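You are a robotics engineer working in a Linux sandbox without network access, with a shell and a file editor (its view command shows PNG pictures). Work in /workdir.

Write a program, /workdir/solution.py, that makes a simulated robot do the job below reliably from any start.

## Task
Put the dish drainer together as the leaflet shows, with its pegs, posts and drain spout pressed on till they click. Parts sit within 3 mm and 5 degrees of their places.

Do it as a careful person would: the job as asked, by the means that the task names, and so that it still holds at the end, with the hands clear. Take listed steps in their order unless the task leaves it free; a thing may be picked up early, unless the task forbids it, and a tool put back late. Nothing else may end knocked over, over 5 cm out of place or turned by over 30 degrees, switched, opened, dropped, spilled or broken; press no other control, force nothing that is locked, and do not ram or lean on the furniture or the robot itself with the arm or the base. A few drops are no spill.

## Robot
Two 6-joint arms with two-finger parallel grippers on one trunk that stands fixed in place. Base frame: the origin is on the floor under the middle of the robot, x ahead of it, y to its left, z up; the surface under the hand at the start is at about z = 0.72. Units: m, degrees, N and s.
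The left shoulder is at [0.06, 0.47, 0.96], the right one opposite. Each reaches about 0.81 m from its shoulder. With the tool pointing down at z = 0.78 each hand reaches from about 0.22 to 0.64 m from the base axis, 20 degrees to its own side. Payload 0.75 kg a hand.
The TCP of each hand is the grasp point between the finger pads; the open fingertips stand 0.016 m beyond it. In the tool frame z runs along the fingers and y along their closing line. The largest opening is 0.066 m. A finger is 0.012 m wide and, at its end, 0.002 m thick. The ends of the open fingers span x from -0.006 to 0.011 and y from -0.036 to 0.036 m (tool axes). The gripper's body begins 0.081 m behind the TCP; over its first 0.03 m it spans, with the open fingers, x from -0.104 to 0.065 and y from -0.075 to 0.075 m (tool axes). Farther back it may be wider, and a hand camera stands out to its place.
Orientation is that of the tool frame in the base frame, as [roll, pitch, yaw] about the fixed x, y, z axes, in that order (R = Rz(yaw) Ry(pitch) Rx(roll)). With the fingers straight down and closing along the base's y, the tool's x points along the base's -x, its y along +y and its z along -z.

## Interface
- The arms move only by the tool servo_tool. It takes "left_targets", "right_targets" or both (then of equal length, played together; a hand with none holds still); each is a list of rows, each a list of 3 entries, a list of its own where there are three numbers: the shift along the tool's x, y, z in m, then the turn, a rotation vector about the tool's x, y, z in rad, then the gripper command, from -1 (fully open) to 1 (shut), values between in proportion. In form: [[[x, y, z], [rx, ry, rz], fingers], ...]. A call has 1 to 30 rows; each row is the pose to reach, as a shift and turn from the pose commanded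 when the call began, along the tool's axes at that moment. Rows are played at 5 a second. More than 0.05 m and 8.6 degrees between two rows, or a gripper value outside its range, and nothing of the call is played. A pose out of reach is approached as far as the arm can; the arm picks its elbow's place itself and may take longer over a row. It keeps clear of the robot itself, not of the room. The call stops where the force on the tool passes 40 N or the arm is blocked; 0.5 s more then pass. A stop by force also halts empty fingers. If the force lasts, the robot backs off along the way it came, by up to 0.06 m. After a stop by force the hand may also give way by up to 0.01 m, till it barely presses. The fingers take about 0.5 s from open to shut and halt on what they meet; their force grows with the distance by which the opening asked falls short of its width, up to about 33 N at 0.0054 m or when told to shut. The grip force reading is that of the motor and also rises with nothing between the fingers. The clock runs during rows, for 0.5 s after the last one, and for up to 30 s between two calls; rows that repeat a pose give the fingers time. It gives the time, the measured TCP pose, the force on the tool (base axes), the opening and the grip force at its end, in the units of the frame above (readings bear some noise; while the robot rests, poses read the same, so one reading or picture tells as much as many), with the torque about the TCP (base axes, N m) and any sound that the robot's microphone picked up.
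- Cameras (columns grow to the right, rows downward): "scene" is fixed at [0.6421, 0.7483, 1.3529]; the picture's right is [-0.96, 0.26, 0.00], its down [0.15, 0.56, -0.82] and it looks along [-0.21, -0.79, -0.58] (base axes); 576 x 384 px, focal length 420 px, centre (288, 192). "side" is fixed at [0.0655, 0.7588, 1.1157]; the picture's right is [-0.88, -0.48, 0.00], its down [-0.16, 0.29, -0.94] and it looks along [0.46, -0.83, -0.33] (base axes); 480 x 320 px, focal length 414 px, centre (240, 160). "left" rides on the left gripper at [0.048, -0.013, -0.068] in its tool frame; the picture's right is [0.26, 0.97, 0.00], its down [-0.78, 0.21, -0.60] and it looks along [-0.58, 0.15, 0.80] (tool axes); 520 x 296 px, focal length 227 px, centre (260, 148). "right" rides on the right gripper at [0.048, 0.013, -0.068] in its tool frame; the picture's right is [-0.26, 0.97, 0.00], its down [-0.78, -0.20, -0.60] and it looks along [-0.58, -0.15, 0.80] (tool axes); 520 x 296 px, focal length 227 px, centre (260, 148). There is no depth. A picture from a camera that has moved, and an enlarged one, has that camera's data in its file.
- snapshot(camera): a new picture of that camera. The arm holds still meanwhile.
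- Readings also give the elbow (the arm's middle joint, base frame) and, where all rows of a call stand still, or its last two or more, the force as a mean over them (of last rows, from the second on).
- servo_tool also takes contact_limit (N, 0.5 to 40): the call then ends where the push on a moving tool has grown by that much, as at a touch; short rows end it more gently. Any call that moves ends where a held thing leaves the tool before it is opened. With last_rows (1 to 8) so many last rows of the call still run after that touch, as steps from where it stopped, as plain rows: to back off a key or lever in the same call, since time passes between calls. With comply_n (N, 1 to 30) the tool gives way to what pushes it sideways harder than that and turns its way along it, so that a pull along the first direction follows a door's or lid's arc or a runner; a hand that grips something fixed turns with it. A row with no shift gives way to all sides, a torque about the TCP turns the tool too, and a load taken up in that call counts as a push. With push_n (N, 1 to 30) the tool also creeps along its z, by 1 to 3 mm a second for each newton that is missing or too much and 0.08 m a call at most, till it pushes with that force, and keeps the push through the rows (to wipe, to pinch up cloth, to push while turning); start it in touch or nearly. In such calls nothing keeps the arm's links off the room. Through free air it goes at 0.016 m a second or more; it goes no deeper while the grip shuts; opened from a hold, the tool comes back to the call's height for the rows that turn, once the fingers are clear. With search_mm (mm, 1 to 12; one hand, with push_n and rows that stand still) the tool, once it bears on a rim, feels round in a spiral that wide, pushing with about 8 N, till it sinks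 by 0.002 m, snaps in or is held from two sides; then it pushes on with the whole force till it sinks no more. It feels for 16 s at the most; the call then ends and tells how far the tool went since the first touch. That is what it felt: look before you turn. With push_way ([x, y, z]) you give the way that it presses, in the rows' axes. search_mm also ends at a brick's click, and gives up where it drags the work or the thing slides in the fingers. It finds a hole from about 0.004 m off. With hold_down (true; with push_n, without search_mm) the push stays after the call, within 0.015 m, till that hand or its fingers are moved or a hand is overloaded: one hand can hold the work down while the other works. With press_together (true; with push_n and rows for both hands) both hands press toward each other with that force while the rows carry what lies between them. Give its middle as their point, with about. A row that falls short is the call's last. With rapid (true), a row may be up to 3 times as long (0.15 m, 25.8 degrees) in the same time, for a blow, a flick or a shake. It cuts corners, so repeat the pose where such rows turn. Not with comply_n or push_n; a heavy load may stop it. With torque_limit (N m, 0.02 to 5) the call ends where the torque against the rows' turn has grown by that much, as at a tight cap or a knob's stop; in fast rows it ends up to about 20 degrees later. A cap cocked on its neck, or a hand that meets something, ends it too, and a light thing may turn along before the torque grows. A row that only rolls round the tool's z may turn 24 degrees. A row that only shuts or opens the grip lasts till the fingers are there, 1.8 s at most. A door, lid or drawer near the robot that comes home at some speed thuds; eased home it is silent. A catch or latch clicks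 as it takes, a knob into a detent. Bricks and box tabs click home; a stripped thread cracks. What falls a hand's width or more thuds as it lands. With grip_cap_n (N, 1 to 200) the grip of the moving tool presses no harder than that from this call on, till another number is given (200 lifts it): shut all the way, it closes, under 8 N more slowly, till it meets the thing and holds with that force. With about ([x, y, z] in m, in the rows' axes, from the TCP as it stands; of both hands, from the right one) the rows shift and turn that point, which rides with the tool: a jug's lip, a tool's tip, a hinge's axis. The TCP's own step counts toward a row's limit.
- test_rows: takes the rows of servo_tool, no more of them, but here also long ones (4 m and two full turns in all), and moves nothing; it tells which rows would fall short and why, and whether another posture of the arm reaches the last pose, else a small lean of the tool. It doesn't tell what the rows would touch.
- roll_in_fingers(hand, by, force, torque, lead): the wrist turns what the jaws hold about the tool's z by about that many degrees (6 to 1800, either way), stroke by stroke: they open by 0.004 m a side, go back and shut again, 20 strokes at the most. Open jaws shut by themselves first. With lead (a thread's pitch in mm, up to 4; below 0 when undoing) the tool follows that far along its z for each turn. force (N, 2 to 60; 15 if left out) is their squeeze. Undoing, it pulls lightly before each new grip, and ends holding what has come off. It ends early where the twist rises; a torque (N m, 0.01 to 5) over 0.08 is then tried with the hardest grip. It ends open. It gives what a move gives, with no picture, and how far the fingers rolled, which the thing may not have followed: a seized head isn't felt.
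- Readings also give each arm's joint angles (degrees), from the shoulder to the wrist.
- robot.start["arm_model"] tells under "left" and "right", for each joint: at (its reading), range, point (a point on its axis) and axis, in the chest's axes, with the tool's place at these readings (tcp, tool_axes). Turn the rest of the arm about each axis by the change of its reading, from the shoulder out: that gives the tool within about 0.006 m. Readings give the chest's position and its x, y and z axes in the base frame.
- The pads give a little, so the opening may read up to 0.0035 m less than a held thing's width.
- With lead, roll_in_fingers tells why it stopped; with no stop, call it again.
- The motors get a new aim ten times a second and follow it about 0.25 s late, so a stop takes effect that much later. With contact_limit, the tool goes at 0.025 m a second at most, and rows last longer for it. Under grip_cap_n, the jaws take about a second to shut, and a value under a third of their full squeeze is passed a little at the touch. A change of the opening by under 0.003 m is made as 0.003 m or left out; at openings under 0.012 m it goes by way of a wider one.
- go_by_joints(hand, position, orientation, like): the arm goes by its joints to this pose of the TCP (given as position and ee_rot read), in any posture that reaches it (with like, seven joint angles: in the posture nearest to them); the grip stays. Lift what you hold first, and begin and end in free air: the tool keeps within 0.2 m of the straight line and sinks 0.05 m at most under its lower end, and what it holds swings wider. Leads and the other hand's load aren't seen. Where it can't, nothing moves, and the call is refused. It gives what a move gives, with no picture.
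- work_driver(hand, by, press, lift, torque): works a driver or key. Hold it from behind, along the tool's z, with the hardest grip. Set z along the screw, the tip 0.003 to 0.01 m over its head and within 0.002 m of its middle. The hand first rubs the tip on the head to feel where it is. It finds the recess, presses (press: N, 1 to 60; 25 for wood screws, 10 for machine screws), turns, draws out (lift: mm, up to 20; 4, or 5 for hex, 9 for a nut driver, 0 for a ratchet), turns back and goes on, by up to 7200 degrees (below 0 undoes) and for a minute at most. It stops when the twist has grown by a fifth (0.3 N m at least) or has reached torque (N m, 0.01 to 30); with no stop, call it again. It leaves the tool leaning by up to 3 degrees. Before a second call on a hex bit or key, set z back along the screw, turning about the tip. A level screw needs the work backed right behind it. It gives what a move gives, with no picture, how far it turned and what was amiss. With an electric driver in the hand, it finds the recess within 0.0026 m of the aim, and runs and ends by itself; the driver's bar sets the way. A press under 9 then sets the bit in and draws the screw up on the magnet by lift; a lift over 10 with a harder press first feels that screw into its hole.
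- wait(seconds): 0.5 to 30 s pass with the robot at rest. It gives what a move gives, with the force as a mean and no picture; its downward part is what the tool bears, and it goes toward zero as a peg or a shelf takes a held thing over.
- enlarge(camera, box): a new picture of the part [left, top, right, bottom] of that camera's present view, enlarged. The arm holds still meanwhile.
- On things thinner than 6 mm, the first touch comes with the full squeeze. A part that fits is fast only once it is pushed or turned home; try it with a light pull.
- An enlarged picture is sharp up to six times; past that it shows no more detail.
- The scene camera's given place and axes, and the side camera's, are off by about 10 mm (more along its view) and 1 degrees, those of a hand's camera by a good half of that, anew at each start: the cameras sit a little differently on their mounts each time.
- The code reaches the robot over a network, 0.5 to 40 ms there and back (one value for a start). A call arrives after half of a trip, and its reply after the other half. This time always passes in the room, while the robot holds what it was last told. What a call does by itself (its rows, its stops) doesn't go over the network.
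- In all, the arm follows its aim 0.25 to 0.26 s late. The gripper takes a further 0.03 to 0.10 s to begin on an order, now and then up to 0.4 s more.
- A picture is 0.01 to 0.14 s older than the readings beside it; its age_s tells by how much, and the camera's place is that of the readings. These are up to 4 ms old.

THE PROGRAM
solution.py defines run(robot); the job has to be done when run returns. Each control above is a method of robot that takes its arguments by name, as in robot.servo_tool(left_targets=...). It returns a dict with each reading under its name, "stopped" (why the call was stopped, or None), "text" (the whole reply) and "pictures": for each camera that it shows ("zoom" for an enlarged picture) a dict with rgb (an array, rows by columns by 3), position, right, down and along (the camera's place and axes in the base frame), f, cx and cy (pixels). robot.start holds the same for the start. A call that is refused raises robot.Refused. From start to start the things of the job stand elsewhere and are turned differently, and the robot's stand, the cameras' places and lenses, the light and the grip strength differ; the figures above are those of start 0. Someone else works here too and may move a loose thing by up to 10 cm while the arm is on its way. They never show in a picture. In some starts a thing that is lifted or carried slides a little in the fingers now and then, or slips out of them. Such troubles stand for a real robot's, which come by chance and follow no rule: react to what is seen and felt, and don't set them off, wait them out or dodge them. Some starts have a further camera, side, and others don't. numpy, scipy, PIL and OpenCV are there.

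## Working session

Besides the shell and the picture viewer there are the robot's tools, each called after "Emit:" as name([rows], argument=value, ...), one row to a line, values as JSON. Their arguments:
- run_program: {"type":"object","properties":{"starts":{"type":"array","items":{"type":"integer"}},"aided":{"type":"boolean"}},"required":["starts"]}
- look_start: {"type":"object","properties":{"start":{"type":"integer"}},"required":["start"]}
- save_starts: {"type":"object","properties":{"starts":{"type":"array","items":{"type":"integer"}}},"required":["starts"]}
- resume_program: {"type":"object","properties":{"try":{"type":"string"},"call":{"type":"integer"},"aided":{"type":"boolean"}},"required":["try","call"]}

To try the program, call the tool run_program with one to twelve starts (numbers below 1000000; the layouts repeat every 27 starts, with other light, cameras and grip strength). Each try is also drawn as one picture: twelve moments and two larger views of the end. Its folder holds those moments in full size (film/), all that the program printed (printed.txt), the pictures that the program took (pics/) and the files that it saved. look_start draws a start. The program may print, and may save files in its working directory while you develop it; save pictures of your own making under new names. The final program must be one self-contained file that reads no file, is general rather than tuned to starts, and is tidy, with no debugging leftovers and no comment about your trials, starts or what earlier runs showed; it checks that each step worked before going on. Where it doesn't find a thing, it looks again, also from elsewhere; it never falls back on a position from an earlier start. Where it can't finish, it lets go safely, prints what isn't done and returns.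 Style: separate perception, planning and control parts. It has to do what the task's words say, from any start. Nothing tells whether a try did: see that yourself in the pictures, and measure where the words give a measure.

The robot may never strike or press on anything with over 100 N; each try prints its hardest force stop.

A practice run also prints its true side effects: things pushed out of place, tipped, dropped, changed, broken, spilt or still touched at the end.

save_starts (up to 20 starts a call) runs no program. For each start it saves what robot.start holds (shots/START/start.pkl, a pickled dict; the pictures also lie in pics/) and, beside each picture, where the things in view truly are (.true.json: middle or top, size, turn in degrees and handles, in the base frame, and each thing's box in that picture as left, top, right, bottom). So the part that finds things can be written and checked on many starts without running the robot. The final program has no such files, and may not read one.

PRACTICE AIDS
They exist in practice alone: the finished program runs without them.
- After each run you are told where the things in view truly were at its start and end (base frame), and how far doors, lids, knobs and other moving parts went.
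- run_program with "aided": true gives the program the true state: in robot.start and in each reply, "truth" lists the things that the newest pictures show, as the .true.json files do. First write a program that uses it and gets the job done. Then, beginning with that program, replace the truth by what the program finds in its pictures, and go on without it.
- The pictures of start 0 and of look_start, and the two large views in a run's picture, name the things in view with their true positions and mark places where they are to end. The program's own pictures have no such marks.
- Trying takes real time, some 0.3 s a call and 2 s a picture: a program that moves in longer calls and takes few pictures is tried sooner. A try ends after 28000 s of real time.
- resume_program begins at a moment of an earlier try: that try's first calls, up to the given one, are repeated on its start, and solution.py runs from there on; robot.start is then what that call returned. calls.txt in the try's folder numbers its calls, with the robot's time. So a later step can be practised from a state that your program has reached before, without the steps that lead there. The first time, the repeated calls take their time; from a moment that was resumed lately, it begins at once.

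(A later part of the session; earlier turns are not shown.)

```bash
cd /workdir && cat src/p_task.py src/j_parts.py
```

```text
# =============================================================================
# Control, 3: looking round the table, and the job step by step.
# =============================================================================

LOOKOUTS = [(spot, 0.2, steep) for steep in (65, 45)
            for spot in ((0.47, 0), (0.42, 0.34), (0.5, -0.34), (0.7, 0), (0.28, -0.15), (0.28, 0.15), (0.66, 0.42),
                         (0.66, -0.42), (0.32, 0.55), (0.32, -0.55))]
OVER_LEAFLET, OVER_PARTS = 0.31, 0.18


def guesses_for(thing, centre, radius, anyhow):
    """Sets of poses in which to look for a thing in a patch, the likeliest first, each with its freedom."""
    loose = thing.kind in SIDES_UP
    if anyhow and norm((thing.middle - centre)[:2]) < radius:
        near = scattered(np.tile(thing.pose, (GUESSES // 3, 1, 1)), thing.shape.middle, spread(10, 10) * (FREE if loose else LEVEL))
        yield (np.r_[near, tumbled(thing.shape, near, centre[2], (0, 15))], FREE) if loose else (near, LEVEL)
    lying = strewn(rests_of(thing)[:None if anyhow else 1], centre, radius)
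    yield lying, LEVEL
    for tips in ((4, 15), (30, 90)) if anyhow and loose else ():
        yield tumbled(thing.shape, lying, centre[2], tips), FREE


class Lookout:
    def __init__(self, hands):
        self.hands, self.scene = hands, hands.scene
        self.given_up = []

    def face(self, points, steep, lines):
        """Turns the free hands' cameras on some points, along other lines of sight than those listed so far."""
        middle, height = points.mean(0), OVER_LEAFLET if self.scene.first("leaflet") in self.scene.missing else OVER_PARTS
        for arm in sorted(self.scene.arms, key=lambda arm: norm(arm.base.pose[:3, 3] - middle)):
            with contextlib.suppress(Trouble):
                if arm.held:
                    self.hands.rest(arm)
                else:
                    self.hands.watch(arm, points, steep=steep * DEG, shun=lines, height=height)
                    lines.append(middle - arm.camera.pose[:3, 3])

    def photograph(self, spot, radius, steep):
        """The centre of a patch of the table, and pictures of it."""
        centre = np.r_[spot[:2], self.scene.table.pose[2, 3]]
        patch = np.mgrid[-1:1:7j, -1:1:7j, 1:3:2j].reshape(3, -1).T * (radius, radius, 0.02)
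        self.face(centre + 0.7 * patch, steep, [])
        pictures = self.scene.pictures(centre + 1.3 * patch)
        self.scene.fit(pictures, 0.03)
        return centre, pictures

    def take_bearings(self):
        """Finds the tray with any one camera. Looking at it from several sides then brings them all into line."""
        scene, tray, lines = self.scene, self.scene.first("tray"), []
        for spot, radius, steep in LOOKOUTS:
            centre, pictures = self.photograph(spot, radius, steep)
            if any(scene.find(tray, strewn(rests_of(tray), centre, radius), LEVEL, [picture]) for picture in pictures):
                break
        else:
            raise Trouble("the tray isn't to be found")
        useful = set(SHOULDERS)
        for steep in (None, 40, 75, 50):
            if steep:
                self.face(tray.points()[::20], steep, lines)
            useful.update(name for name in scene.cameras if scene.align(name, tray))
        scene.cameras = {name: camera for name, camera in scene.cameras.items() if name in useful}

    def wanted(self):
        return [thing for thing in self.scene.kit if thing in self.scene.missing and thing not in self.given_up]

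    def scan(self, spot, radius, steep, anyhow):
        """Searches a patch of the table for what is missing: standing as usual, or else lying anyhow."""
        centre, pictures = self.photograph(spot, radius, steep)
        absent = []
        for thing in self.wanted():
            if thing.kind not in absent and not any(self.scene.find(thing, *guesses, pictures)
                                                    for guesses in guesses_for(thing, centre, radius, anyhow)):
                absent.append(thing.kind)

    def survey(self):
        self.take_bearings()
        for view in LOOKOUTS:
            if self.wanted():
                self.scan(*view, anyhow=False)

    def seek(self):
        """Looks for lost things: near where they were, from several sides, and then everywhere."""
        spots = [thing.middle for thing in self.wanted() if thing.local[:2, 3].any()]
        spots += [thing.taken_at for thing in self.wanted() if thing.taken_at is not None]
        views = [(spot, radius, steep) for radius, steep in ((0.11, 65), (0.2, 65), (0.07, 40), (0.11, 80)) for spot in spots]
        for view in views + LOOKOUTS:
            if self.wanted():
                self.scan(*view, anyhow=True)
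        self.given_up += self.wanted()

    def check(self):
        """Makes sure that nothing has been moved meanwhile."""
        scene = self.scene
        matches = scene.fit(scene.pictures(np.vstack([thing.points()[::5] for thing in scene.things])), 0.03)
        for thing in scene.things:
            family = scene.family(thing)
            merit = support(matches, family)
            doubted = thing.parent is scene.table if merit is None else merit < CONVINCING
            if doubted and family[-1].kind in KINDS and thing in scene.things:
                with contextlib.suppress(Trouble):
                    self.look_closer(thing)
        self.seek()

    def look_closer(self, thing):
        for arm in self.scene.arms:
            if arm.held is thing:
                around = apply(arm.tool.pose, 0.06 * np.r_[np.eye(3), -np.eye(3)] + 0.02 * Z)
                self.hands.watch(self.scene.other(arm), around, shun=[DICE.normal(size=3)])
        self.hands.confirm(thing)


class Place:
    """A seat that the leaflet shows."""

    def __init__(self, scene, kind, base, seat):
        self.scene, self.kind, self.base, self.seat = scene, kind, scene.first(base), seat
        self.tries, self.presses, self.clicked = 0, 0, False

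    @property
    def home(self):
        return self.base.pose @ self.seat

    def offset(self, part):
        return inv(KINDS[self.kind].nearest(self.home, part.pose)) @ part.pose

    @property
    def part(self):
        """The part that has entered this seat, if any."""
        return next((thing for thing in self.scene.things
                     if thing.kind == self.kind and KINDS[self.kind].entered(self.offset(thing))), None)

    def claim(self):
        """A part that was lost from sight and has turned up in this seat rides with the base again."""
        if (part := self.part) and part.parent is self.scene.table and self.base in self.scene.things:
            self.scene.attach(part, self.base, part.pose, spread(0.5, 1))

    def done(self):
        """Whether a part sits well; after several tries, whether it is within the job's bounds at all.
        A click may go unheard, so a part that stays home after two full presses counts as fast, too."""
        if not (part := self.part) or part.parent is not self.base:
            return False
        if KINDS[self.kind].clicks and (self.clicked or self.presses < 2):
            return self.clicked
        offset, share = self.offset(part), 0.72 if self.tries < 6 else 0.9
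        shift = norm(apply(offset, part.shape.middle) - part.shape.middle)
        turn = angle_between(offset[:3, 2], Z) if len(KINDS[self.kind].turns) > 4 else norm(rotvec(offset))
        return shift < share * 3 * MM and turn < share * 5 * DEG


class Job:
    MOST_TRIES = 10

    def __init__(self, robot):
        self.scene = Scene(robot)
        self.planner = Planner(self.scene)
        self.hands = Hands(self.scene, self.planner)
        self.lookout = Lookout(self.hands)
        self.places = [Place(self.scene, kind, base, seat) for kind, base, seats in STEPS for seat in seats]

    def held(self):
        return [arm.held for arm in self.scene.arms if arm.held]

    def spares(self, kind):
        used = [place.part for place in self.places]
        return [thing for thing in self.scene.things if thing.kind == kind and thing not in used]

    def goal(self, place):
        """The home, the way to it and the arms that may do it: for a level push the other one holds the tray."""
        axis = place.home[:3, 2]
        placers = [arm for arm in self.scene.arms if axis[2] > 0.5 or self.planner.hold(self.scene.other(arm), place.base)]
        return place.home, axis * (KINDS[place.kind].mouth + HOVER), placers

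    def fetch(self, part, plan, goal):
        """Gets the part into the hand that is to put it. Gives the pose to put it in."""
        for _ in range(4):
            passed = part in self.held()
            if passed and not plan.second:
                return plan.seat
            if passed:
                self.hands.hand_over(part, plan)
                plan = plan._replace(first=plan.second, second=None)
            else:
                self.hands.take(part, plan.first)
                self.hands.lift(part)
            revised = self.planner.plan(part, *goal, bearable=math.inf if passed else BEARABLE)
            plan = revised if revised.first else plan
            self.hands.check_hold(part, plan.first)
        raise Trouble(f"the {part.kind} doesn't come to lie right in the hand")

    def move_aside(self, part, *onward):
        """Lays a part on the table where it can go on from. Tells whether there is such a place."""
        plan = self.planner.stopover(part, *onward)
        if plan.first:
            self.hands.lay_down(part, self.fetch(part, plan, (plan.seat, Z * LIFT, self.scene.arms)))
        return bool(plan.first)

    def rearrange(self, part, goal):
        """Moves a part that can't be brought home as things lie, or else the tray."""
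        if self.move_aside(part, *goal) or (self.held() and self.move_aside(part)):
            return
        if not (shift := goal and self.planner.tray_shift(part, *goal)):
            raise Trouble(f"there is no way to handle the {part.kind}")
        self.hands.drag(self.scene.first("tray"), *shift)

    def fill(self, place):
        goal, entered = self.goal(place), place.part
        afresh = place.tries % 4 == 0 and not entered
        if not entered:
            place.presses, place.clicked = 0, False
        if self.held() and (afresh or self.held()[0].kind != place.kind):
            return self.rearrange(self.held()[0], ())
        parts = [entered] if entered else self.held() or self.spares(place.kind)
        if not parts or place.base not in self.scene.things:
            if place.tries <= 2:
                self.lookout.given_up.clear()
            raise Trouble(f"the {place.base.kind if parts else place.kind} isn't to be found")
        part, plan = min(((part, self.planner.plan(part, *goal)) for part in parts),
                         key=lambda choice: choice[1].cost + norm(choice[0].middle - place.home[:3, 3]))
        if entered and not plan.first:
            raise Trouble(f"there is no room to set the {part.kind} right")
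        if not plan.first:
            return self.rearrange(part, goal)
        base = place.base.pose
        if entered and not self.held():
            self.hands.take(part, plan.first)
        target = KINDS[place.kind].nearest(goal[0], part.pose) if entered else self.fetch(part, plan, goal)
        fitting = Fitting(self.hands, part, place.base, inv(base) @ target)
        try:
            fitting.run()
        finally:
            place.clicked |= fitting.clicked()
            place.presses += fitting.pressed
        self.hands.confirm(part)

    def inspect(self):
        """Looks over the finished work from close by."""
        tray = self.scene.first("tray")
        for arm in self.scene.arms:
            self.hands.watch(arm, tray.points()[::20] + Z * 0.04, steep=45 * DEG, height=0.16)
        for thing in self.scene.family(tray):
            self.hands.confirm(thing)

    def next_place(self):
        """The first place that is empty, or whose part can be set right now."""
        for place in self.places:
            if not (part := place.part):
                return place if place.tries < self.MOST_TRIES else None
            if place.tries < 2 * self.MOST_TRIES and not place.done() and self.held() in ([], [part]):
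                return place

    def work(self):
        self.lookout.survey()
        for _ in range(self.MOST_TRIES * len(self.places)):
            try:
                self.lookout.check()
                for place in self.places:
                    place.claim()
                if not (place := self.next_place()):
                    return
                place.tries += 1
                self.fill(place)
                if all(place.done() for place in self.places):
                    self.inspect()
            except Trouble as trouble:
                print(f"Trying again: {trouble}")
                self.hands.recover()

    def finish(self):
        for part in self.held():
            with contextlib.suppress(Trouble):
                self.move_aside(part)
        for arm in self.scene.arms:
            with contextlib.suppress(Trouble):
                self.hands.rest(arm)
        left = [place.kind for place in self.places if not place.done()]
        print("Not done: " + ", ".join(left) if left else "The drainer is put together.")


def run(robot):
    job = Job(robot)
    try:
        job.work()
    except Trouble as trouble:
        print(f"Giving up: {trouble}")
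    job.finish()


# =============================================================================
# Planning, 1: how each kind of part may be held, and where it belongs.
# =============================================================================

FINGERTIP = np.array([3 * MM, 0, 15.55 * MM, 1])
WRIST = np.array([0, 0, -HAND, 1])


def grasps(point, closing, width, cost=0.0, beyond=10, tilts=range(0, 360, 10)):
    """All ways to close along a line on a point (mm), with the fingertips so far beyond it."""
    return [(pose(np.multiply(point, MM), turn_onto(Y, closing) @ rot(Y * tilt * DEG))
             @ pose(beyond * MM * Z - FINGERTIP[:3]), width * MM, cost) for tilt in tilts]


def rail_grasps():
    """Across the rail anywhere along it, also askew, with the fingertips just clear of the table."""
    for along, roll, tilt in itertools.product(range(-147, 148, 21), range(-25, 26, 5), range(-60, 61, 10)):
        height = max(4 - abs(roll) / 6, 1.2) + 12 * abs(math.sin(roll * DEG)) + 4.5 * abs(math.sin(tilt * DEG))
        tips = pose((along * MM, 0, height * MM), rot(X * roll * DEG) @ rot(Y * (180 + tilt) * DEG))
        yield tips @ pose(-FINGERTIP[:3]), 19.6 * MM, (along / 70) ** 2 + (roll / 8) ** 2


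class Kind:
    """turns: how many turns about its z look alike; mouth: how far from home it meets its seat (mm);
    tips: what has to find its way in (mm); clicks: whether it has to be pressed on."""

    def __init__(self, turns, mouth, tips, clicks, *families):
        self.turns = np.array([flat_pose(0, 0, 0, 2 * math.pi * k / turns) for k in range(turns)])
        self.mouth, self.tips, self.clicks = mouth * MM, np.array(tips) * MM, clicks
        self.grasps, self.widths, self.costs = map(np.array, zip(*itertools.chain(*families)))

    def nearest(self, home, T):
        """Of the poses that look like home, the one nearest to T."""
        return max(home @ self.turns, key=lambda turned: turned[:3, 0] @ T[:3, 0])

    def entered(self, offset):
        """Whether a part that stands so to its home has found its way in."""
        tips = apply(offset, self.tips) - self.tips
        return np.abs(tips[:, :2]).max() < 4 * MM and tips[:, 2].max() < self.mouth - 1.5 * MM and offset[2, 2] > 0.95


KINDS = {
    "tray": Kind(1, 0, [], False, *(grasps((NIPPLE[0] + aside, 158.4, 29), sign * Y, 2.6, abs(aside) / 10, 5)
                                    for aside in (-15, 0, 15) for sign in SIGNS)),
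    "hoop": Kind(2, 16.7, [(45, 0, 0), (-45, 0, 0)], False,
                 *(grasps((0, 0, 88), rot(X * roll * DEG) @ Y, 11.8, beyond=8) for roll in range(-90, 91, 10)),
                 *(grasps((0, 0, 88), rot(X * roll * DEG) @ Y, 11.8, 4, 3) for roll in (-90, -75, 75, 90)),
                 *(grasps((sign * 31, 0, 86.4), Y, 5.8, 4, 5) for sign in SIGNS),
                 *(grasps((sign * 45, 0, 55), closing, 5.8, 4, 6) for sign in SIGNS for closing in (X, Y))),
    "peg": Kind(24, 13.8, [(0, 0, 0)], True, grasps((0, 0, 88), Y, 15, 0.3), grasps((0, 0, 72), Y, 16),
                grasps((0, 0, 42), Y, 18, 0.3), *(grasps((0, 0, height), Y, 17, 4, 4.5) for height in (80, 55, 25))),
    "cup": Kind(2, 12.3, [(28, 28, 0), (-28, 28, 0), (28, -28, 0), (-28, -28, 0)], False,
                *(grasps(np.cross(Z, across) * aside + Z * height, across, 56, abs(aside) / 20 + abs(height - 58) / 40)
                  for across in (X, Y) for aside in (-13, 0, 13) for height in (62, 45, 25))),
    "divider": Kind(2, 68.5, [(0, 24, 0), (0, -24, 0)], False, grasps((0, 0, 84), X, 11.3, beyond=7),
                    grasps((0, 0, 83), Y, 26.8, 1, 3),
                    *(grasps((0, aside, height), X, 3.7, 0.5, 7) for aside in (-14, 14) for height in (62, 44))),
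    "spout": Kind(24, 13.6, [(0, 0, 0)], True, grasps((0, 0, 30), Y, 16.6, 0, 6), grasps((0, 0, 30), Y, 16.6, 1, 3),
                  grasps((0, 0, 41), Y, 16.6, 1, 6), grasps((0, 0, 8), Y, 20.7, 1, 6),
                  *(grasps((0, 0, 24.85), sign * Z, 49.7, 3, 4, [0]) for sign in SIGNS)),
    "post": Kind(24, 14.4, [(0, 0, 0)], True, grasps((0, 0, 80), Y, 8.2, 0, 6),
                 *(grasps((0, 0, height), Y, 16, 3) for height in (60, 45, 24))),
    "rail": Kind(2, 16.3, [(145, 0, 0), (-145, 0, 0)], False, rail_grasps(),
                 *(grasps((along, 0, 6.2), sign * Z, 12.5, 8, 6) for along in (-70, 0, 70) for sign in SIGNS)),
}


# The leaflet's steps: the kind of part, what it goes onto, and its seats there.
STEPS = (("hoop", "tray", [seat(0, y, TRAY_FLOOR) for y in HOOP_ROWS]),
         ("peg", "tray", [seat(x, y, 21) for x, y in PEG_STUDS]),
         ("cup", "tray", [seat(*CUP_FRAME[:2], TRAY_FLOOR)]),
         ("divider", "cup", [seat(0, 0, 3)]),
         ("spout", "tray", [pose(NIPPLE * MM, turn_onto(Z, -Y))]),
         ("post", "tray", [seat(x, y, 34.2) for x, y in CORNERS]),
         ("rail", "tray", [seat(x, 0, 104.1, math.pi / 2) for x in (90, -90)]))
```

View /workdir/runs/038_start151/film.png

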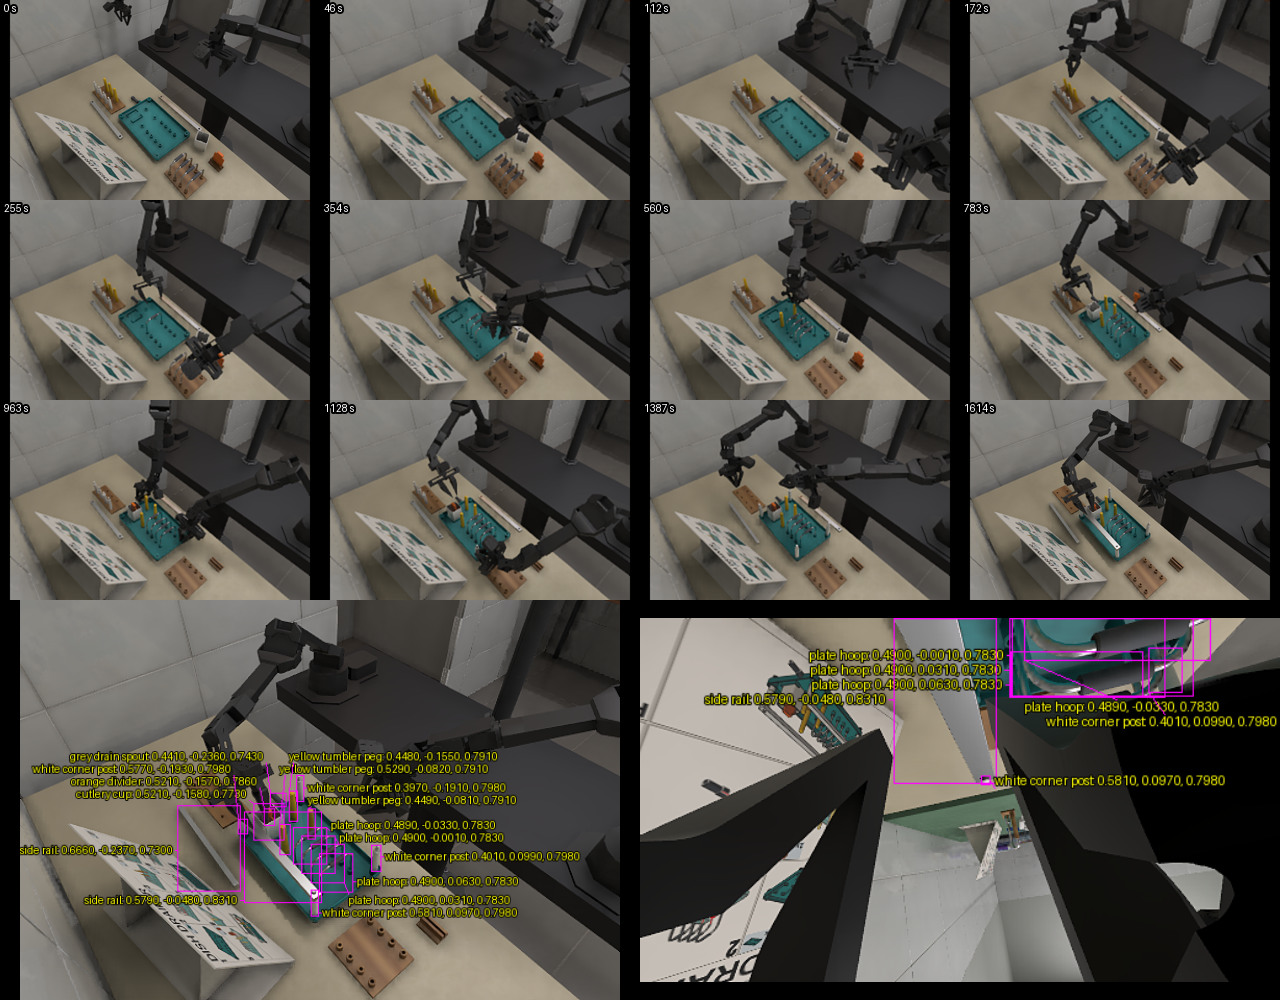

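```bash
cd /workdir && ls runs/038_start151 | grep -v look | head -50; ls runs/038_start149 | grep ck_ | tail -12; cat exp/dev.py | head -150; cat exp/main.py
```

```text
calls.txt
ck_0hoop_1170.pkl
ck_0hoop_209.pkl
ck_10post_1205.pkl
ck_11post_1313.pkl
ck_12post_1407.pkl
ck_13post_1490.pkl
ck_14rail_1575.pkl
ck_14rail_1649.pkl
ck_15rail_1718.pkl
ck_15rail_1723.pkl
ck_15rail_1728.pkl
ck_15rail_1733.pkl
ck_15rail_1738.pkl
ck_15rail_1743.pkl
ck_15rail_1748.pkl
ck_15rail_1753.pkl
ck_15rail_1758.pkl
ck_15rail_1763.pkl
ck_1hoop_286.pkl
ck_2hoop_360.pkl
ck_3hoop_434.pkl
ck_4peg_519.pkl
ck_5peg_615.pkl
ck_6peg_695.pkl
ck_7cup_777.pkl
ck_8divider_878.pkl
ck_9spout_1024.pkl
film
film.png
log.txt
miss002_1_spout.jpg
miss003_2_leaflet.jpg
miss003_3_spout.jpg
miss233_4_rail.jpg
pics
plays.pkl
printed.txt
solution.py
ck_1hoop_820.pkl
ck_2hoop_974.pkl
ck_3hoop_1065.pkl
ck_3hoop_2684.pkl
ck_3hoop_2719.pkl
ck_3hoop_2984.pkl
ck_4peg_1160.pkl
ck_5peg_1345.pkl
ck_6peg_1582.pkl
ck_7cup_1808.pkl
ck_8divider_2170.pkl
ck_9spout_2414.pkl


# ---------------------------------------------------------------- development only
import pickle, time, json
np.set_printoptions(precision=2, suppress=True, linewidth=220)
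def draw(matches, pictures, scale=1):
    out=[]
    for p in pictures:
        im=cv2.resize(np.clip(p.rgb[:,:,::-1],0,255).astype(np.uint8),None,fx=scale,fy=scale,interpolation=cv2.INTER_CUBIC)
        for m in matches:
            if m.picture is p:
                for px,w in zip(m.pixels,m.weights):
                    cv2.circle(im,tuple(np.round((px+0.5)*scale-0.5).astype(int)),1,(0,255,0) if w>0.5 else (0,0,255),-1)
        out.append(im)
    return out
def tile(ims,cols):
    h=max(i.shape[0] for i in ims); w=max(i.shape[1] for i in ims); M=np.zeros(((len(ims)+cols-1)//cols*h,cols*w,3),np.uint8)
    for k,i in enumerate(ims): M[k//cols*h:k//cols*h+i.shape[0],k%cols*w:k%cols*w+i.shape[1]]=i
    return M
def kind_of(t): return [k for k in ('hoop','peg','post','rail','cup','divider','spout') if k in t['name']][0]
def truth_layout(start):
    tr={}
    for c in ('scene','side','left','right'):
        for t in json.load(open(f'/workdir/shots/{start%27}/pics/000_{c}.true.json'))['things']: tr[t['name'],tuple(t['centre'])]=t
    W=[]
    for t in tr.values():
        k=kind_of(t); x,y,z=t['centre']; yaw=t['yaw']*DEG
        if k in('hoop','peg','post','divider'): T=flat_pose(x,y,0.728,0)
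        elif k=='spout': T=pose((x,y,0.7295),rot(Z*yaw)@rot(Y*93*DEG))@pose(-Z*0.025)
        else: T=flat_pose(x,y,0.72,yaw+(math.pi/2 if k=='cup' else 0))
        W.append((k,T))
        if k=='divider': c=np.array([x+0.09,y-0.33,0.72])
    return [('tray',pose(c)),('peg board',pose(c+[0.07,-0.32,0])),('hoop board',pose(c+[0.05,0.282,0])),('divider stand',pose(c+[-0.09,0.33,0]))]+W
def scene_from_truth(robot,start,sig=None):
    sc=Scene(robot); W=truth_layout(start); f=f'/workdir/tmp/leaf{start%27}.pkl'
    W.append(('leaflet',W[0][1]@(pickle.load(open(f,'rb')) if os.path.exists(f) else flat_pose(.225,.04,0,0))))
    for t in sc.kit:
        i=[k for k,_ in W].index(t.kind); sc.attach(t,t.parent,W.pop(i)[1],spread(2,1)*(LEVEL if t.parent is sc.table else 0.5))
    sc.missing=[]
    return sc
def describe(arm,T):
    return f"{arm.side[0]} tilt {angle_between(T[:3,2],-Z)/DEG:.0f} roll {math.asin(T[2,1])/DEG:.0f} q {np.round(arm.angles_for(T)/DEG).astype(int).tolist()}"
def describe_plan(part,plan):
    s=describe(plan.first.arm,part.pose@plan.first.grasp)+f" at {np.round(apply(plan.first.grasp,FINGERTIP[:3]-8*MM*Z)/MM).astype(int).tolist()}"
    last=plan.second or plan.first
    if plan.second: s+=' >> '+describe(plan.first.arm,plan.meeting@plan.first.grasp)+' | '+describe(last.arm,plan.meeting@last.grasp)+f" at {np.round(apply(last.grasp,FINGERTIP[:3]-8*MM*Z)/MM).astype(int).tolist()}"
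    return s+' -> '+describe(last.arm,plan.seat@last.grasp)
import os,builtins
def print(*a,**k):
    if '/runs/' in os.getcwd():
        with open('log.txt','a') as f: builtins.print(*a,file=f)
    else: builtins.print(*a)
def start_number(): return int(os.getcwd().split('start')[-1].split('_')[0])
DBG=dict(n=0,truth={},save=True,time=0)
_fit0=fit
_pic0=Picture.__init__
def _pic(self,shot,*a): _pic0(self,shot,*a); self.raw=shot['rgb']
Picture.__init__=_pic
def fit(belief,pictures,things,scenery,*a,**k):
    m=_fit0(belief,pictures,things,scenery,*a,**k)
    if DBG['save'] and pictures and any(t.kind=='finger' for t in things):
        cv2.imwrite(f"look{DBG['n']:03d}.jpg",tile(draw(m,pictures),2))
        pickle.dump(([dict(rgb=cv2.imencode('.jpg',p.raw,[1,96])[1],f=p.f,cx=p.centre[0]+.5,cy=p.centre[1]+.5,pose=p.camera.pose) for p in pictures],[(t.kind,t.pose) for t in scenery]),open(f"look{DBG['n']:03d}.pkl",'wb')); DBG['n']+=1
    DBG['m']=m
    return m
class Spy:
    def __init__(self,robot): self.r=robot; self.start=robot.start; self.Refused=robot.Refused; self.calls=0
    def __getattr__(self,name):
        def call(**k):
            rep=getattr(self.r,name)(**k); self.calls+=1
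            DBG['last']=rep; DBG['time']=rep.get('time',DBG['time'])
            if 'truth' in rep: DBG['truth']=rep['truth']
            if name=='wait': print(stamp(),'WAIT')
            if name=='servo_tool':
                DBG['move']=rep
                extra=[l for l in rep['text'].split('\n') if not re.match(r'(left|right)(_| joints allow)|time|chest',l) and l.strip()]
                if extra and extra!=DBG.get('extra'): print('   TEXT',extra)
                DBG['extra']=extra
            return rep
        return call
def truth_of(thing):
    tr=DBG['truth']; tr=tr['things'] if isinstance(tr,dict) and 'things' in tr else tr
    if thing.kind=='tray': return ''
    c=[t for t in tr if kind_of(t)==thing.kind]
    if not c: return ''
    t=min(c,key=lambda t:norm(t['centre']-thing.middle))
    return f"truth-est {(t['centre']-thing.middle)/MM} tilt {t['tilt']} yaw {t['yaw']}"
def say(tag,arm,part,ref=None):
    s=f"[{DBG['time']:.0f}s L{DBG['n']-1}] {tag} G {DBG['move'][arm.side+'_grip_force']} w {arm.width/MM:.1f} F {np.round(arm.force)}"
    if ref is not None:
        d=between(pose(),inv(ref)@part.pose); s+=f" off {d[:3]/MM} {d[3:]/DEG}"
    print(s,'sup %.2f'%(support(DBG['m'],[part]) or -1),truth_of(part),flush=True)

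def register():
    import sys,types
    m=types.ModuleType(__name__); m.__dict__.update(globals()); sys.modules['<run_path>']=m
def checkpoint(name,robot,scene,*state):
    register(); pickle.dump(PLAYS,open('plays.pkl','wb'))
    scene.robot=None; pickle.dump((scene,)+state,open(f'ck_{name}_{robot.calls+DBG.get("calls0",0)}.pkl','wb')); scene.robot=robot
def restore(path,robot):
    register()
    state=pickle.load(open(path,'rb')); state[0].robot=robot; [setattr(d,'team',state[1].hands.drivers) for d in state[1].hands.drivers.values()]; DBG['calls0']=int(path.split('_')[-1][:-4]); return state

PLAYS=[]
_play0=Driver.play
def _play(self,commands):
    q0=self.arm.angles; t0=DBG['time']
    try: _play0(self,commands)
    finally: PLAYS.append(dict(side=self.arm.side,q0=q0,c=np.array(commands),q=self.arm.angles,t0=t0,t=DBG['time'],F=self.arm.force,held=self.arm.held and self.arm.held.kind,tag=DBG.get('tag')))
Driver.play=_play

def stamp(): return f"[{DBG['time']:.0f}s L{DBG['n']-1}]"
def wrap_method(cls,name,after):
    f=getattr(cls,name)
    def g(self,*a,**k):
        t=time.time(); r=f(self,*a,**k); DBG['dt']=time.time()-t; after(self,r,*a,**k); return r
    setattr(cls,name,g)
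DBG['merits']=[]
def _mer(self,r,thing,sup,pictures,**k):
    DBG['merits'].append(-1 if r is None else round(float(r),2)); DBG['trial']=DBG['m']
wrap_method(Scene,'try_out',_mer)
def per_cam(m,things):
    return ' '.join(f"{n[:2]}{s:.2f}".replace('0.','.') for n in ('left','right','scene','side') for s in [support([x for x in m if x.picture.name==n],things)] if s is not None)
def _exa(self,r,thing,pictures):
    DBG['merits'].append(f"{r:.2f}"+(f"({per_cam(DBG['m'],self.family(thing))} c{coverage(DBG['m'],thing):.2f})" if r>0.3 else '')); DBG['trial']=DBG['m']
wrap_method(Scene,'examine',_exa)
def _dump(tag,pictures):
    m=DBG.get('trial') or []; ps=list({id(x.picture):x.picture for x in m}.values())[:6] or pictures
    if ps and DBG['save']: DBG['k']=DBG.get('k',0)+1; cv2.imwrite(f"miss{DBG['n']:03d}_{DBG['k']}_{tag.replace(' ','')}.jpg",tile(draw(m,ps),2))
def _find(self,r,thing,guesses,freedom,pictures,**k):
    if DBG['merits'] or r: print(stamp(),'FOUND' if r else 'no',thing.kind,*DBG['merits'],f"{np.round(thing.middle/MM).astype(int)} yaw {yaw_of(thing.pose)/DEG:.0f} up {thing.pose[2,2]:.2f}" if r and not k else '',f"{DBG['dt']:.0f}s")
    if not r and DBG['merits']: _dump(thing.kind,pictures)
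    DBG['merits']=[]
wrap_method(Scene,'find',_find)
def _follow(self,r,thing,pictures,*a):
    m=DBG['merits']
    if not r or -1<max(m)<0.45 or m[0]<max(m)-0.025: print(stamp(),'follow',thing.kind,m,r)
    if not r: _dump(thing.kind,pictures)
    DBG['merits']=[]
wrap_method(Scene,'follow',_follow)
_glance0=Hands.review
def _glance(self,part,*a,**k):
    T=part.local; r=_glance0(self,part,*a,**k); d=between(inv(T)@PINCH,inv(part.local)@PINCH)
    if norm(d[:3])>2*MM or angle_between(T[:3,2],part.local[:3,2])>3.5*DEG: print(stamp(),'SLID',part.kind,d[:3]/MM,d[3:]/DEG,sys._getframe(1).f_code.co_name)
    return r
Hands.review=_glance
import sys
def before(cls,name,fn):
    f=getattr(cls,name)
    def g(self,*a,**k): fn(self,*a,**k); return f(self,*a,**k)
def _ck(self,place):
    self.scene.robot and checkpoint(f'{self.places.index(place)}{place.kind}',self.scene.robot,self.scene,self)
before(Job,'fill',_ck)
def run(robot):
    robot=Spy(robot); DBG['truth']=robot.start.get('truth',[]); t0=time.time()
    try:
        if RESUME:
            job=restore(RESUME,robot)[1]; Lookout.survey=lambda self:None
        else: job=Job(robot)
        if ONLY is not None and not RESUME: job.places=[job.places[k] for k in ONLY]
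        def quit(self,r):
            DBG['troubles']=DBG.get('troubles',0)+bool(sys.exc_info()[0])
            if DBG['troubles']>MAXT or job.lookout.given_up: raise RuntimeError('dev abort')
        wrap_method(Hands,'recover',quit)
        job.work(); job.finish()
    except Exception:
        import traceback; print(traceback.format_exc())
    print('real',time.time()-t0)
import sys
MAXT=6
RESUME=None
ONLY=None
```

```bash
cd /workdir && grep -n -v -E "peck|sink|seen|sunk|press" runs/038_start149/log.txt | tail -32 | cut -c1-220; cat src/n_skill.py
```

```text
1091:[2293s L289] WAIT
1092:[2294s L289] WAIT
1093:[2295s L289] WAIT
1094:[2296s L290] WAIT
1095:[2298s L290] WAIT
1096:[2299s L290] WAIT
1097:[2300s L291] WAIT
1098:[2301s L291] WAIT
1099:[2302s L291] WAIT
1100:[2304s L292] WAIT
1101:[2305s L292] WAIT
1102:[2306s L292] WAIT
1103:[2308s L293] WAIT
1104:[2309s L293] WAIT
1105:[2310s L293] WAIT
1106:[2312s L294] WAIT
1107:[2313s L294] WAIT
1108:[2314s L294] WAIT
1109:[2316s L295] WAIT
1110:[2317s L295] WAIT
1111:[2318s L295] WAIT
1112:[2320s L296] WAIT
1113:[2321s L296] WAIT
1114:[2322s L296] WAIT
1115:[2324s L297] WAIT
1116:[2325s L297] WAIT
1117:[2326s L297] WAIT
1118:[2327s L298] WAIT
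1119:[2328s L298] WAIT
1120:[2329s L298] WAIT
1121:The drainer is put together.
1122:real 5006.828636646271
# =============================================================================
# Control, 2: taking a part, passing it on and setting it into its seat.
# =============================================================================

PINCH = pose(FINGERTIP[:3] - 7 * MM * Z)
SLACKS_IN_HAND = spread((0.5, 0.1, 0.5), (1, 1.5, 1)), spread((3, 0.5, 3), (3, 6, 3))
SLACKS_ON_TABLE = spread(0.2, 0.05) * LEVEL, spread(4, 2) * LEVEL
SLACKS_LYING = spread(0.3, 0.5), spread(3, 5)
SLACKS_IN_SEAT = spread(0.3, 0.6), spread(1.5, 5)


class Hands:
    def __init__(self, scene, planner):
        self.scene, self.planner, self.drivers = scene, planner, {}
        for arm in scene.arms:
            self.drivers[arm] = Driver(scene, arm, self.drivers)
            self.drivers[arm].anchor()

    def holder(self, part):
        return next(arm for arm in self.scene.arms if arm.held is part)

    def go(self, arm, posture):
        if np.isnan(posture).any():
            raise Trouble(f"out of the {arm.side} arm's reach")
        other = self.scene.other(arm)
        for clearance in (14, 14, 9, 4):
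            if route := self.planner.route(arm, posture, clearance):
                return self.drivers[arm].travel(route)
            if not other.held and (retreat := self.planner.route(other, self.planner.rest(other), clearance)):
                self.drivers[other].travel(retreat)
        raise Trouble(f"no free way for the {arm.side} arm")

    def rest(self, arm):
        if norm(arm.angles - self.planner.rest(arm)) > 10 * DEG:
            self.go(arm, self.planner.rest(arm))

    def make_room(self, arm, tool):
        other = self.scene.other(arm)
        hand = self.planner.moving_solids(arm, arm.angles_for(tool))
        if not other.held and hand.gap(solids_of(other.body), 0.08) < 0.08:
            self.rest(other)

    def watch(self, arm, points, busy=(), **wishes):
        posture = self.planner.viewpoint(arm, points, busy, **wishes)
        if posture is None:
            self.rest(arm)
        else:
            self.go(arm, posture)

    def glance(self, part, points=None, names=None):
        """Follows a part that may have given way in the hand. Tells whether it was seen there."""
        pictures = self.scene.pictures(part.points() if points is None else points, names)
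        return self.scene.follow(part, pictures, SLACKS_IN_HAND, self.holder(part).tool.pose @ PINCH)

    def review(self, part, points=None, names=None):
        """Finds out how the part sits in the hand, even if it has slid far."""
        if self.glance(part, points, names):
            return
        scene, pinch = self.scene, self.holder(part).tool.pose @ PINCH
        before, pivot = inv(pinch) @ part.pose, (inv(part.pose) @ pinch)[:3, 3]
        near = scattered(np.tile(before, (GUESSES // 3, 1, 1)), pivot, spread((7, 1, 7), (8, 30, 8)))
        found = any(scene.find(part, guesses, FREE, scene.pictures(swarm(part, guesses)))
                    for guesses in (pinch @ near, pinch @ pinched(part.shape, before)))
        if not found and not self.glance(part, names=[self.holder(part).side]):
            raise Trouble(f"the {part.kind} isn't to be made out in the hand")

    def confirm(self, thing, names=None):
        """Looks whether a thing is still where it was."""
        if any(arm.held is thing for arm in self.scene.arms):
            return self.review(thing, names=names)
        slacks, pivot = SLACKS_IN_SEAT, thing.pose
        if thing.parent is self.scene.table:
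            slacks, pivot = SLACKS_ON_TABLE if thing.pose[2, 2] > 0.999 else SLACKS_LYING, pose(thing.middle)
        if not self.scene.follow(thing, self.scene.pictures(thing.points(), names), slacks, pivot):
            if names:
                return self.confirm(thing)
            self.scene.lose(thing)
            raise Trouble(f"the {thing.kind} isn't where it was")

    def grasp(self, thing, hold):
        arm, driver = hold.arm, self.drivers[hold.arm]
        self.make_room(arm, thing.pose @ hold.grasp)
        driver.opening = opening_for(hold.width)
        self.go(arm, arm.angles_for(backed(thing.pose @ hold.grasp, hold.width)))
        if isinstance(thing.parent, Thing):
            self.confirm(thing.parent)
        self.confirm(thing)
        driver.slide(backed(thing.pose @ hold.grasp, hold.width, 0.65))
        driver.settle(backed(thing.pose @ hold.grasp, hold.width, 0.65), 2 * MM, tries=3)
        self.confirm(thing, [arm.side])
        driver.slide(thing.pose @ hold.grasp, 7 * MM)
        driver.settle(thing.pose @ hold.grasp, 1.2 * MM, tries=5)
        driver.grip(0.0)
        if not max(hold.width - 5 * MM, EMPTY) < arm.width < hold.width + 4 * MM:
            if thing.parent is self.scene.table and thing.kind in SIDES_UP:
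                self.scene.lose(thing)
            raise Trouble(f"the fingers missed the {thing.kind}")

    def take(self, part, hold):
        """Grasps a part, which brings it midway between the fingers."""
        self.grasp(part, hold)
        part.taken_at = part.middle
        pinch, aimed = hold.arm.tool.pose @ PINCH, part.pose @ hold.grasp @ PINCH
        closing = pinch[:3, 1]
        centred = shifted(part.pose, closing * (closing @ (pinch - aimed)[:3, 3]))
        self.scene.attach(part, hold.arm.tool, centred, spread((1.5, 0.4, 1.5), (2, 3, 2)), pinch)
        if part.kind == "rail":  # Grasped askew, it may turn flat against the pads.
            self.scene.belief.loosen(part, np.r_[0, 0, 0, X * hold.grasp[2, 1] * 0.7], part.pose @ pose(part.shape.middle))

    def lift(self, part):
        arm = self.holder(part)
        self.drivers[arm].creep(shifted(arm.tool.pose, Z * 20 * MM), 6 * MM)
        self.drivers[arm].slide(shifted(arm.tool.pose, Z * (LIFT - 20 * MM)))
        self.review(part)

    def carry(self, part, target):
        arm = self.holder(part)
        self.make_room(arm, target @ inv(part.local))
        self.go(arm, arm.angles_for(target @ inv(part.local)))

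    def let_go(self, arm, onto=None):
        """Opens little by little, so that a part settles between the fingers, and backs away."""
        driver, width = self.drivers[arm], arm.width
        if arm.held:
            for gap in (3.3 * MM, 6.6 * MM):
                driver.grip(width + gap, relax=False)
            self.scene.attach(arm.held, onto or self.scene.table, arm.held.pose, spread(1, 2))
        driver.grip(opening_for(width))
        driver.slide(backed(arm.tool.pose, width), 7 * MM)

    def hand_over(self, part, plan):
        giver = self.holder(part)
        self.carry(part, plan.meeting)
        self.review(part)
        self.check_hold(part, plan.first)
        self.take(part, plan.second)
        self.let_go(giver)
        self.review(part)

    def check_hold(self, part, hold):
        step = between(hold.grasp, inv(part.local))
        if norm(step[:3]) > 7 * MM or norm(step[3:]) > 10 * DEG:
            raise Trouble(f"the {part.kind} has slid in the fingers")

    def recover(self):
        """Notes what has slipped out, and frees the hands that are shut on anything but their own part."""
        for arm, driver in self.drivers.items():
            with contextlib.suppress(Trouble):
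                driver.grip(driver.opening)
            if arm.held and arm.width < EMPTY:
                self.scene.lose(arm.held)
        for arm, driver in self.drivers.items():
            with contextlib.suppress(Trouble):
                if bool(arm.held) == bool(driver.opening):
                    self.let_go(arm)

    def lay_down(self, part, target):
        arm = self.holder(part)
        self.carry(part, shifted(target, Z * LIFT))
        with contextlib.suppress(Trouble):
            self.review(part)
        self.drivers[arm].slide(shifted(target, Z * 8 * MM) @ inv(part.local))
        self.drivers[arm].creep(target @ inv(part.local), 2.5 * MM)
        self.let_go(arm)
        self.confirm(part)

    def drag(self, thing, hold, shift):
        """Slides a thing over the table, in steps short enough to follow it."""
        self.grasp(thing, hold)
        driver, start = self.drivers[hold.arm], hold.arm.tool.pose
        for share in np.linspace(0, 1, 10):
            driver.bear(shifted(start, share * shift), 4 * unit(shift), start[:3, 3])
            self.confirm(thing)
        driver.steer(hold.arm.tool.pose, 0)
        self.let_go(hold.arm)


class Fitting:
    """Setting one held part into its seat."""

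    def __init__(self, hands, part, base, seat):
        self.hands, self.scene, self.part, self.base, self.seat = hands, hands.scene, part, base, seat
        self.kind, self.arm = KINDS[part.kind], hands.holder(part)
        self.driver, self.hold = hands.drivers[self.arm], Hold(self.arm, inv(part.local), self.arm.width)
        self.clicks_before, self.pressed = self.scene.clicks, False

    def home(self, height=0.0):
        return self.base.pose @ self.seat @ pose(Z * height)

    def goal(self, height):
        return self.home(height) @ inv(self.part.local)

    def offsets(self):
        return apply(inv(self.home()) @ self.part.pose, self.kind.tips) - self.kind.tips

    def height(self):
        return self.offsets()[:, 2].mean()

    def astray(self):
        return np.linalg.norm(self.offsets()[:, :2], axis=1).max()

    def mouth_points(self):
        return np.vstack([apply(self.home(self.kind.mouth + height * MM), self.kind.tips) for height in (-10, 0, 20)])

    def entered(self):
        return self.kind.entered(inv(self.home()) @ self.part.pose)

    def clicked(self):
        return self.scene.clicks > self.clicks_before

    def glance(self, points=None, names=None):
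        self.scene.belief.loosen(self.base, spread((0.2, 0.2, 0), (0, 0, 0.05)))
        self.hands.glance(self.part, points, names)

    def approach(self):
        arm, mouth = self.arm, self.kind.mouth
        postures = [arm.angles_for(tool) for tool in (self.goal(mouth + HOVER), self.goal(0), self.goal(mouth))]
        self.hands.watch(self.scene.other(arm), self.mouth_points(), postures)
        self.hands.go(arm, postures[0])
        self.hands.confirm(self.scene.first("tray"))
        self.hands.review(self.part, np.r_[self.part.points(), self.mouth_points()])
        self.hands.check_hold(self.part, self.hold)
        self.driver.slide(self.goal(mouth + 6 * MM))

    def enter(self):
        """Pecks at the mouth, each time allowing for the last misses: the arm strays by more than the part's play."""
        mouth, aim = self.kind.mouth, np.zeros(3)
        for _ in range(15):
            self.hands.review(self.part, self.mouth_points())
            for height in (4, 3, 2.5, 2, 2):
                if self.astray() < 0.9 * MM and mouth + 0.5 * MM < self.height() < mouth + 4.5 * MM:
                    break
                self.driver.steer(self.goal(mouth + height * MM))
                say("aim", self.arm, self.part, self.home())
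            for depth in (1, 3, 6):
                self.driver.steer(shifted(self.goal(mouth - depth * MM), aim), 0)
                say("peck", self.arm, self.part, self.home())
                if self.height() < mouth - 2.5 * MM or self.astray() > 1.6 * MM:
                    break
            self.glance(self.mouth_points())
            say("seen", self.arm, self.part, self.home())
            if self.entered():
                return
            aim = np.clip(aim - 0.5 * self.home()[:3, :2] @ self.offsets()[:, :2].mean(0), -2 * MM, 2 * MM)
            self.driver.steer(self.goal(mouth + 3 * MM))
            self.hands.check_hold(self.part, self.hold)
        raise Trouble(f"the {self.part.kind} doesn't go in")

    def push(self, force, ahead=0.0):
        self.driver.bear(self.goal(self.height() - ahead), -force * self.home()[:3, 2], self.part.pose[:3, 3])

    def sink(self):
        force = 0
        while force < 6 and self.height() > 0.4 * MM:
            before = self.height()
            self.push(force, min(before, max(3 * MM, before / 6)))
            force = force + 2 if self.height() > before - 0.5 * MM else max(force - 1, 0)
            say(f"sink {force}", self.arm, self.part, self.home())
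        self.glance()
        say("sunk", self.arm, self.part, self.home())

    def follow_push(self, level):
        """Under a push the tray may slide on the table and the fingers along the part. Tells how far those did."""
        before, belief = self.part.local, self.scene.belief
        belief.loosen(self.base, spread((3, 3, 0), (0, 0, 1)) * level)
        belief.loosen(self.part, spread((0, 0, 1.5), 0))
        self.part.correct(np.r_[Z * max(-self.height(), 0) * (not level), 0, 0, 0])
        self.glance(names=None if level else SHOULDERS)
        return (inv(before) @ self.part.local)[2, 3]

    def press(self):
        """Presses till the part clicks. The other hand holds the tray against a level push."""
        axis, helper = self.home()[:3, 2], self.hands.drivers[self.scene.other(self.arm)]
        level = axis[2] < 0.5
        if level:
            hold = self.hands.planner.hold(helper.arm, self.base)
            if not hold:
                raise Trouble("the tray can't be held")
            self.push(0)
            self.hands.grasp(self.base, hold)
        stay = helper.arm.tool.pose

        def bear(force):
            if level:
                helper.bear(stay, max(force - 4, 0) * axis - min(force, 6) * Z, stay[:3, 3])
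            self.push(force)

        force, slid = 5, 0
        while not self.clicked() and force < 45 and norm(self.arm.force) < 34 and slid < 8 * MM:
            force += 3.5
            bear(force)
            slid += self.follow_push(level)
            say(f"press {force} {slid/MM:.1f} {helper.arm.force}", self.arm, self.part, self.home())
        self.pressed = True
        if level:
            for force in np.linspace(force, 0, 5)[1:]:
                bear(force)
            self.hands.let_go(helper.arm)
            self.scene.belief.loosen(self.base, spread((3, 3, 0), (0, 0, 1)))
            self.glance(self.base.points())

    def withdraw(self):
        out = self.kind.mouth + HOVER - self.height()
        if out > 0 and self.astray() < 15 * MM:
            self.driver.creep(shifted(self.arm.tool.pose, self.home()[:3, 2] * out), 5 * MM)

    def run(self):
        """A part that has entered is never pulled back: it may bind and take the light tray along."""
        try:
            if not self.entered():
                self.approach()
                self.enter()
            self.sink()
            if self.kind.clicks:
                self.press()
            self.push(0)
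            if self.part.kind == "hoop":  # Let go under any strain, it tips over on its small feet.
                self.driver.settle(self.goal(1.2 * MM), 0.7 * MM, tries=4)
        except Trouble as trouble:
            if not self.entered():
                self.withdraw()
                raise
            print(f"Letting go of the {self.part.kind} in its seat: {trouble}")
        self.hands.let_go(self.arm, self.base)
        self.hands.recover()
```

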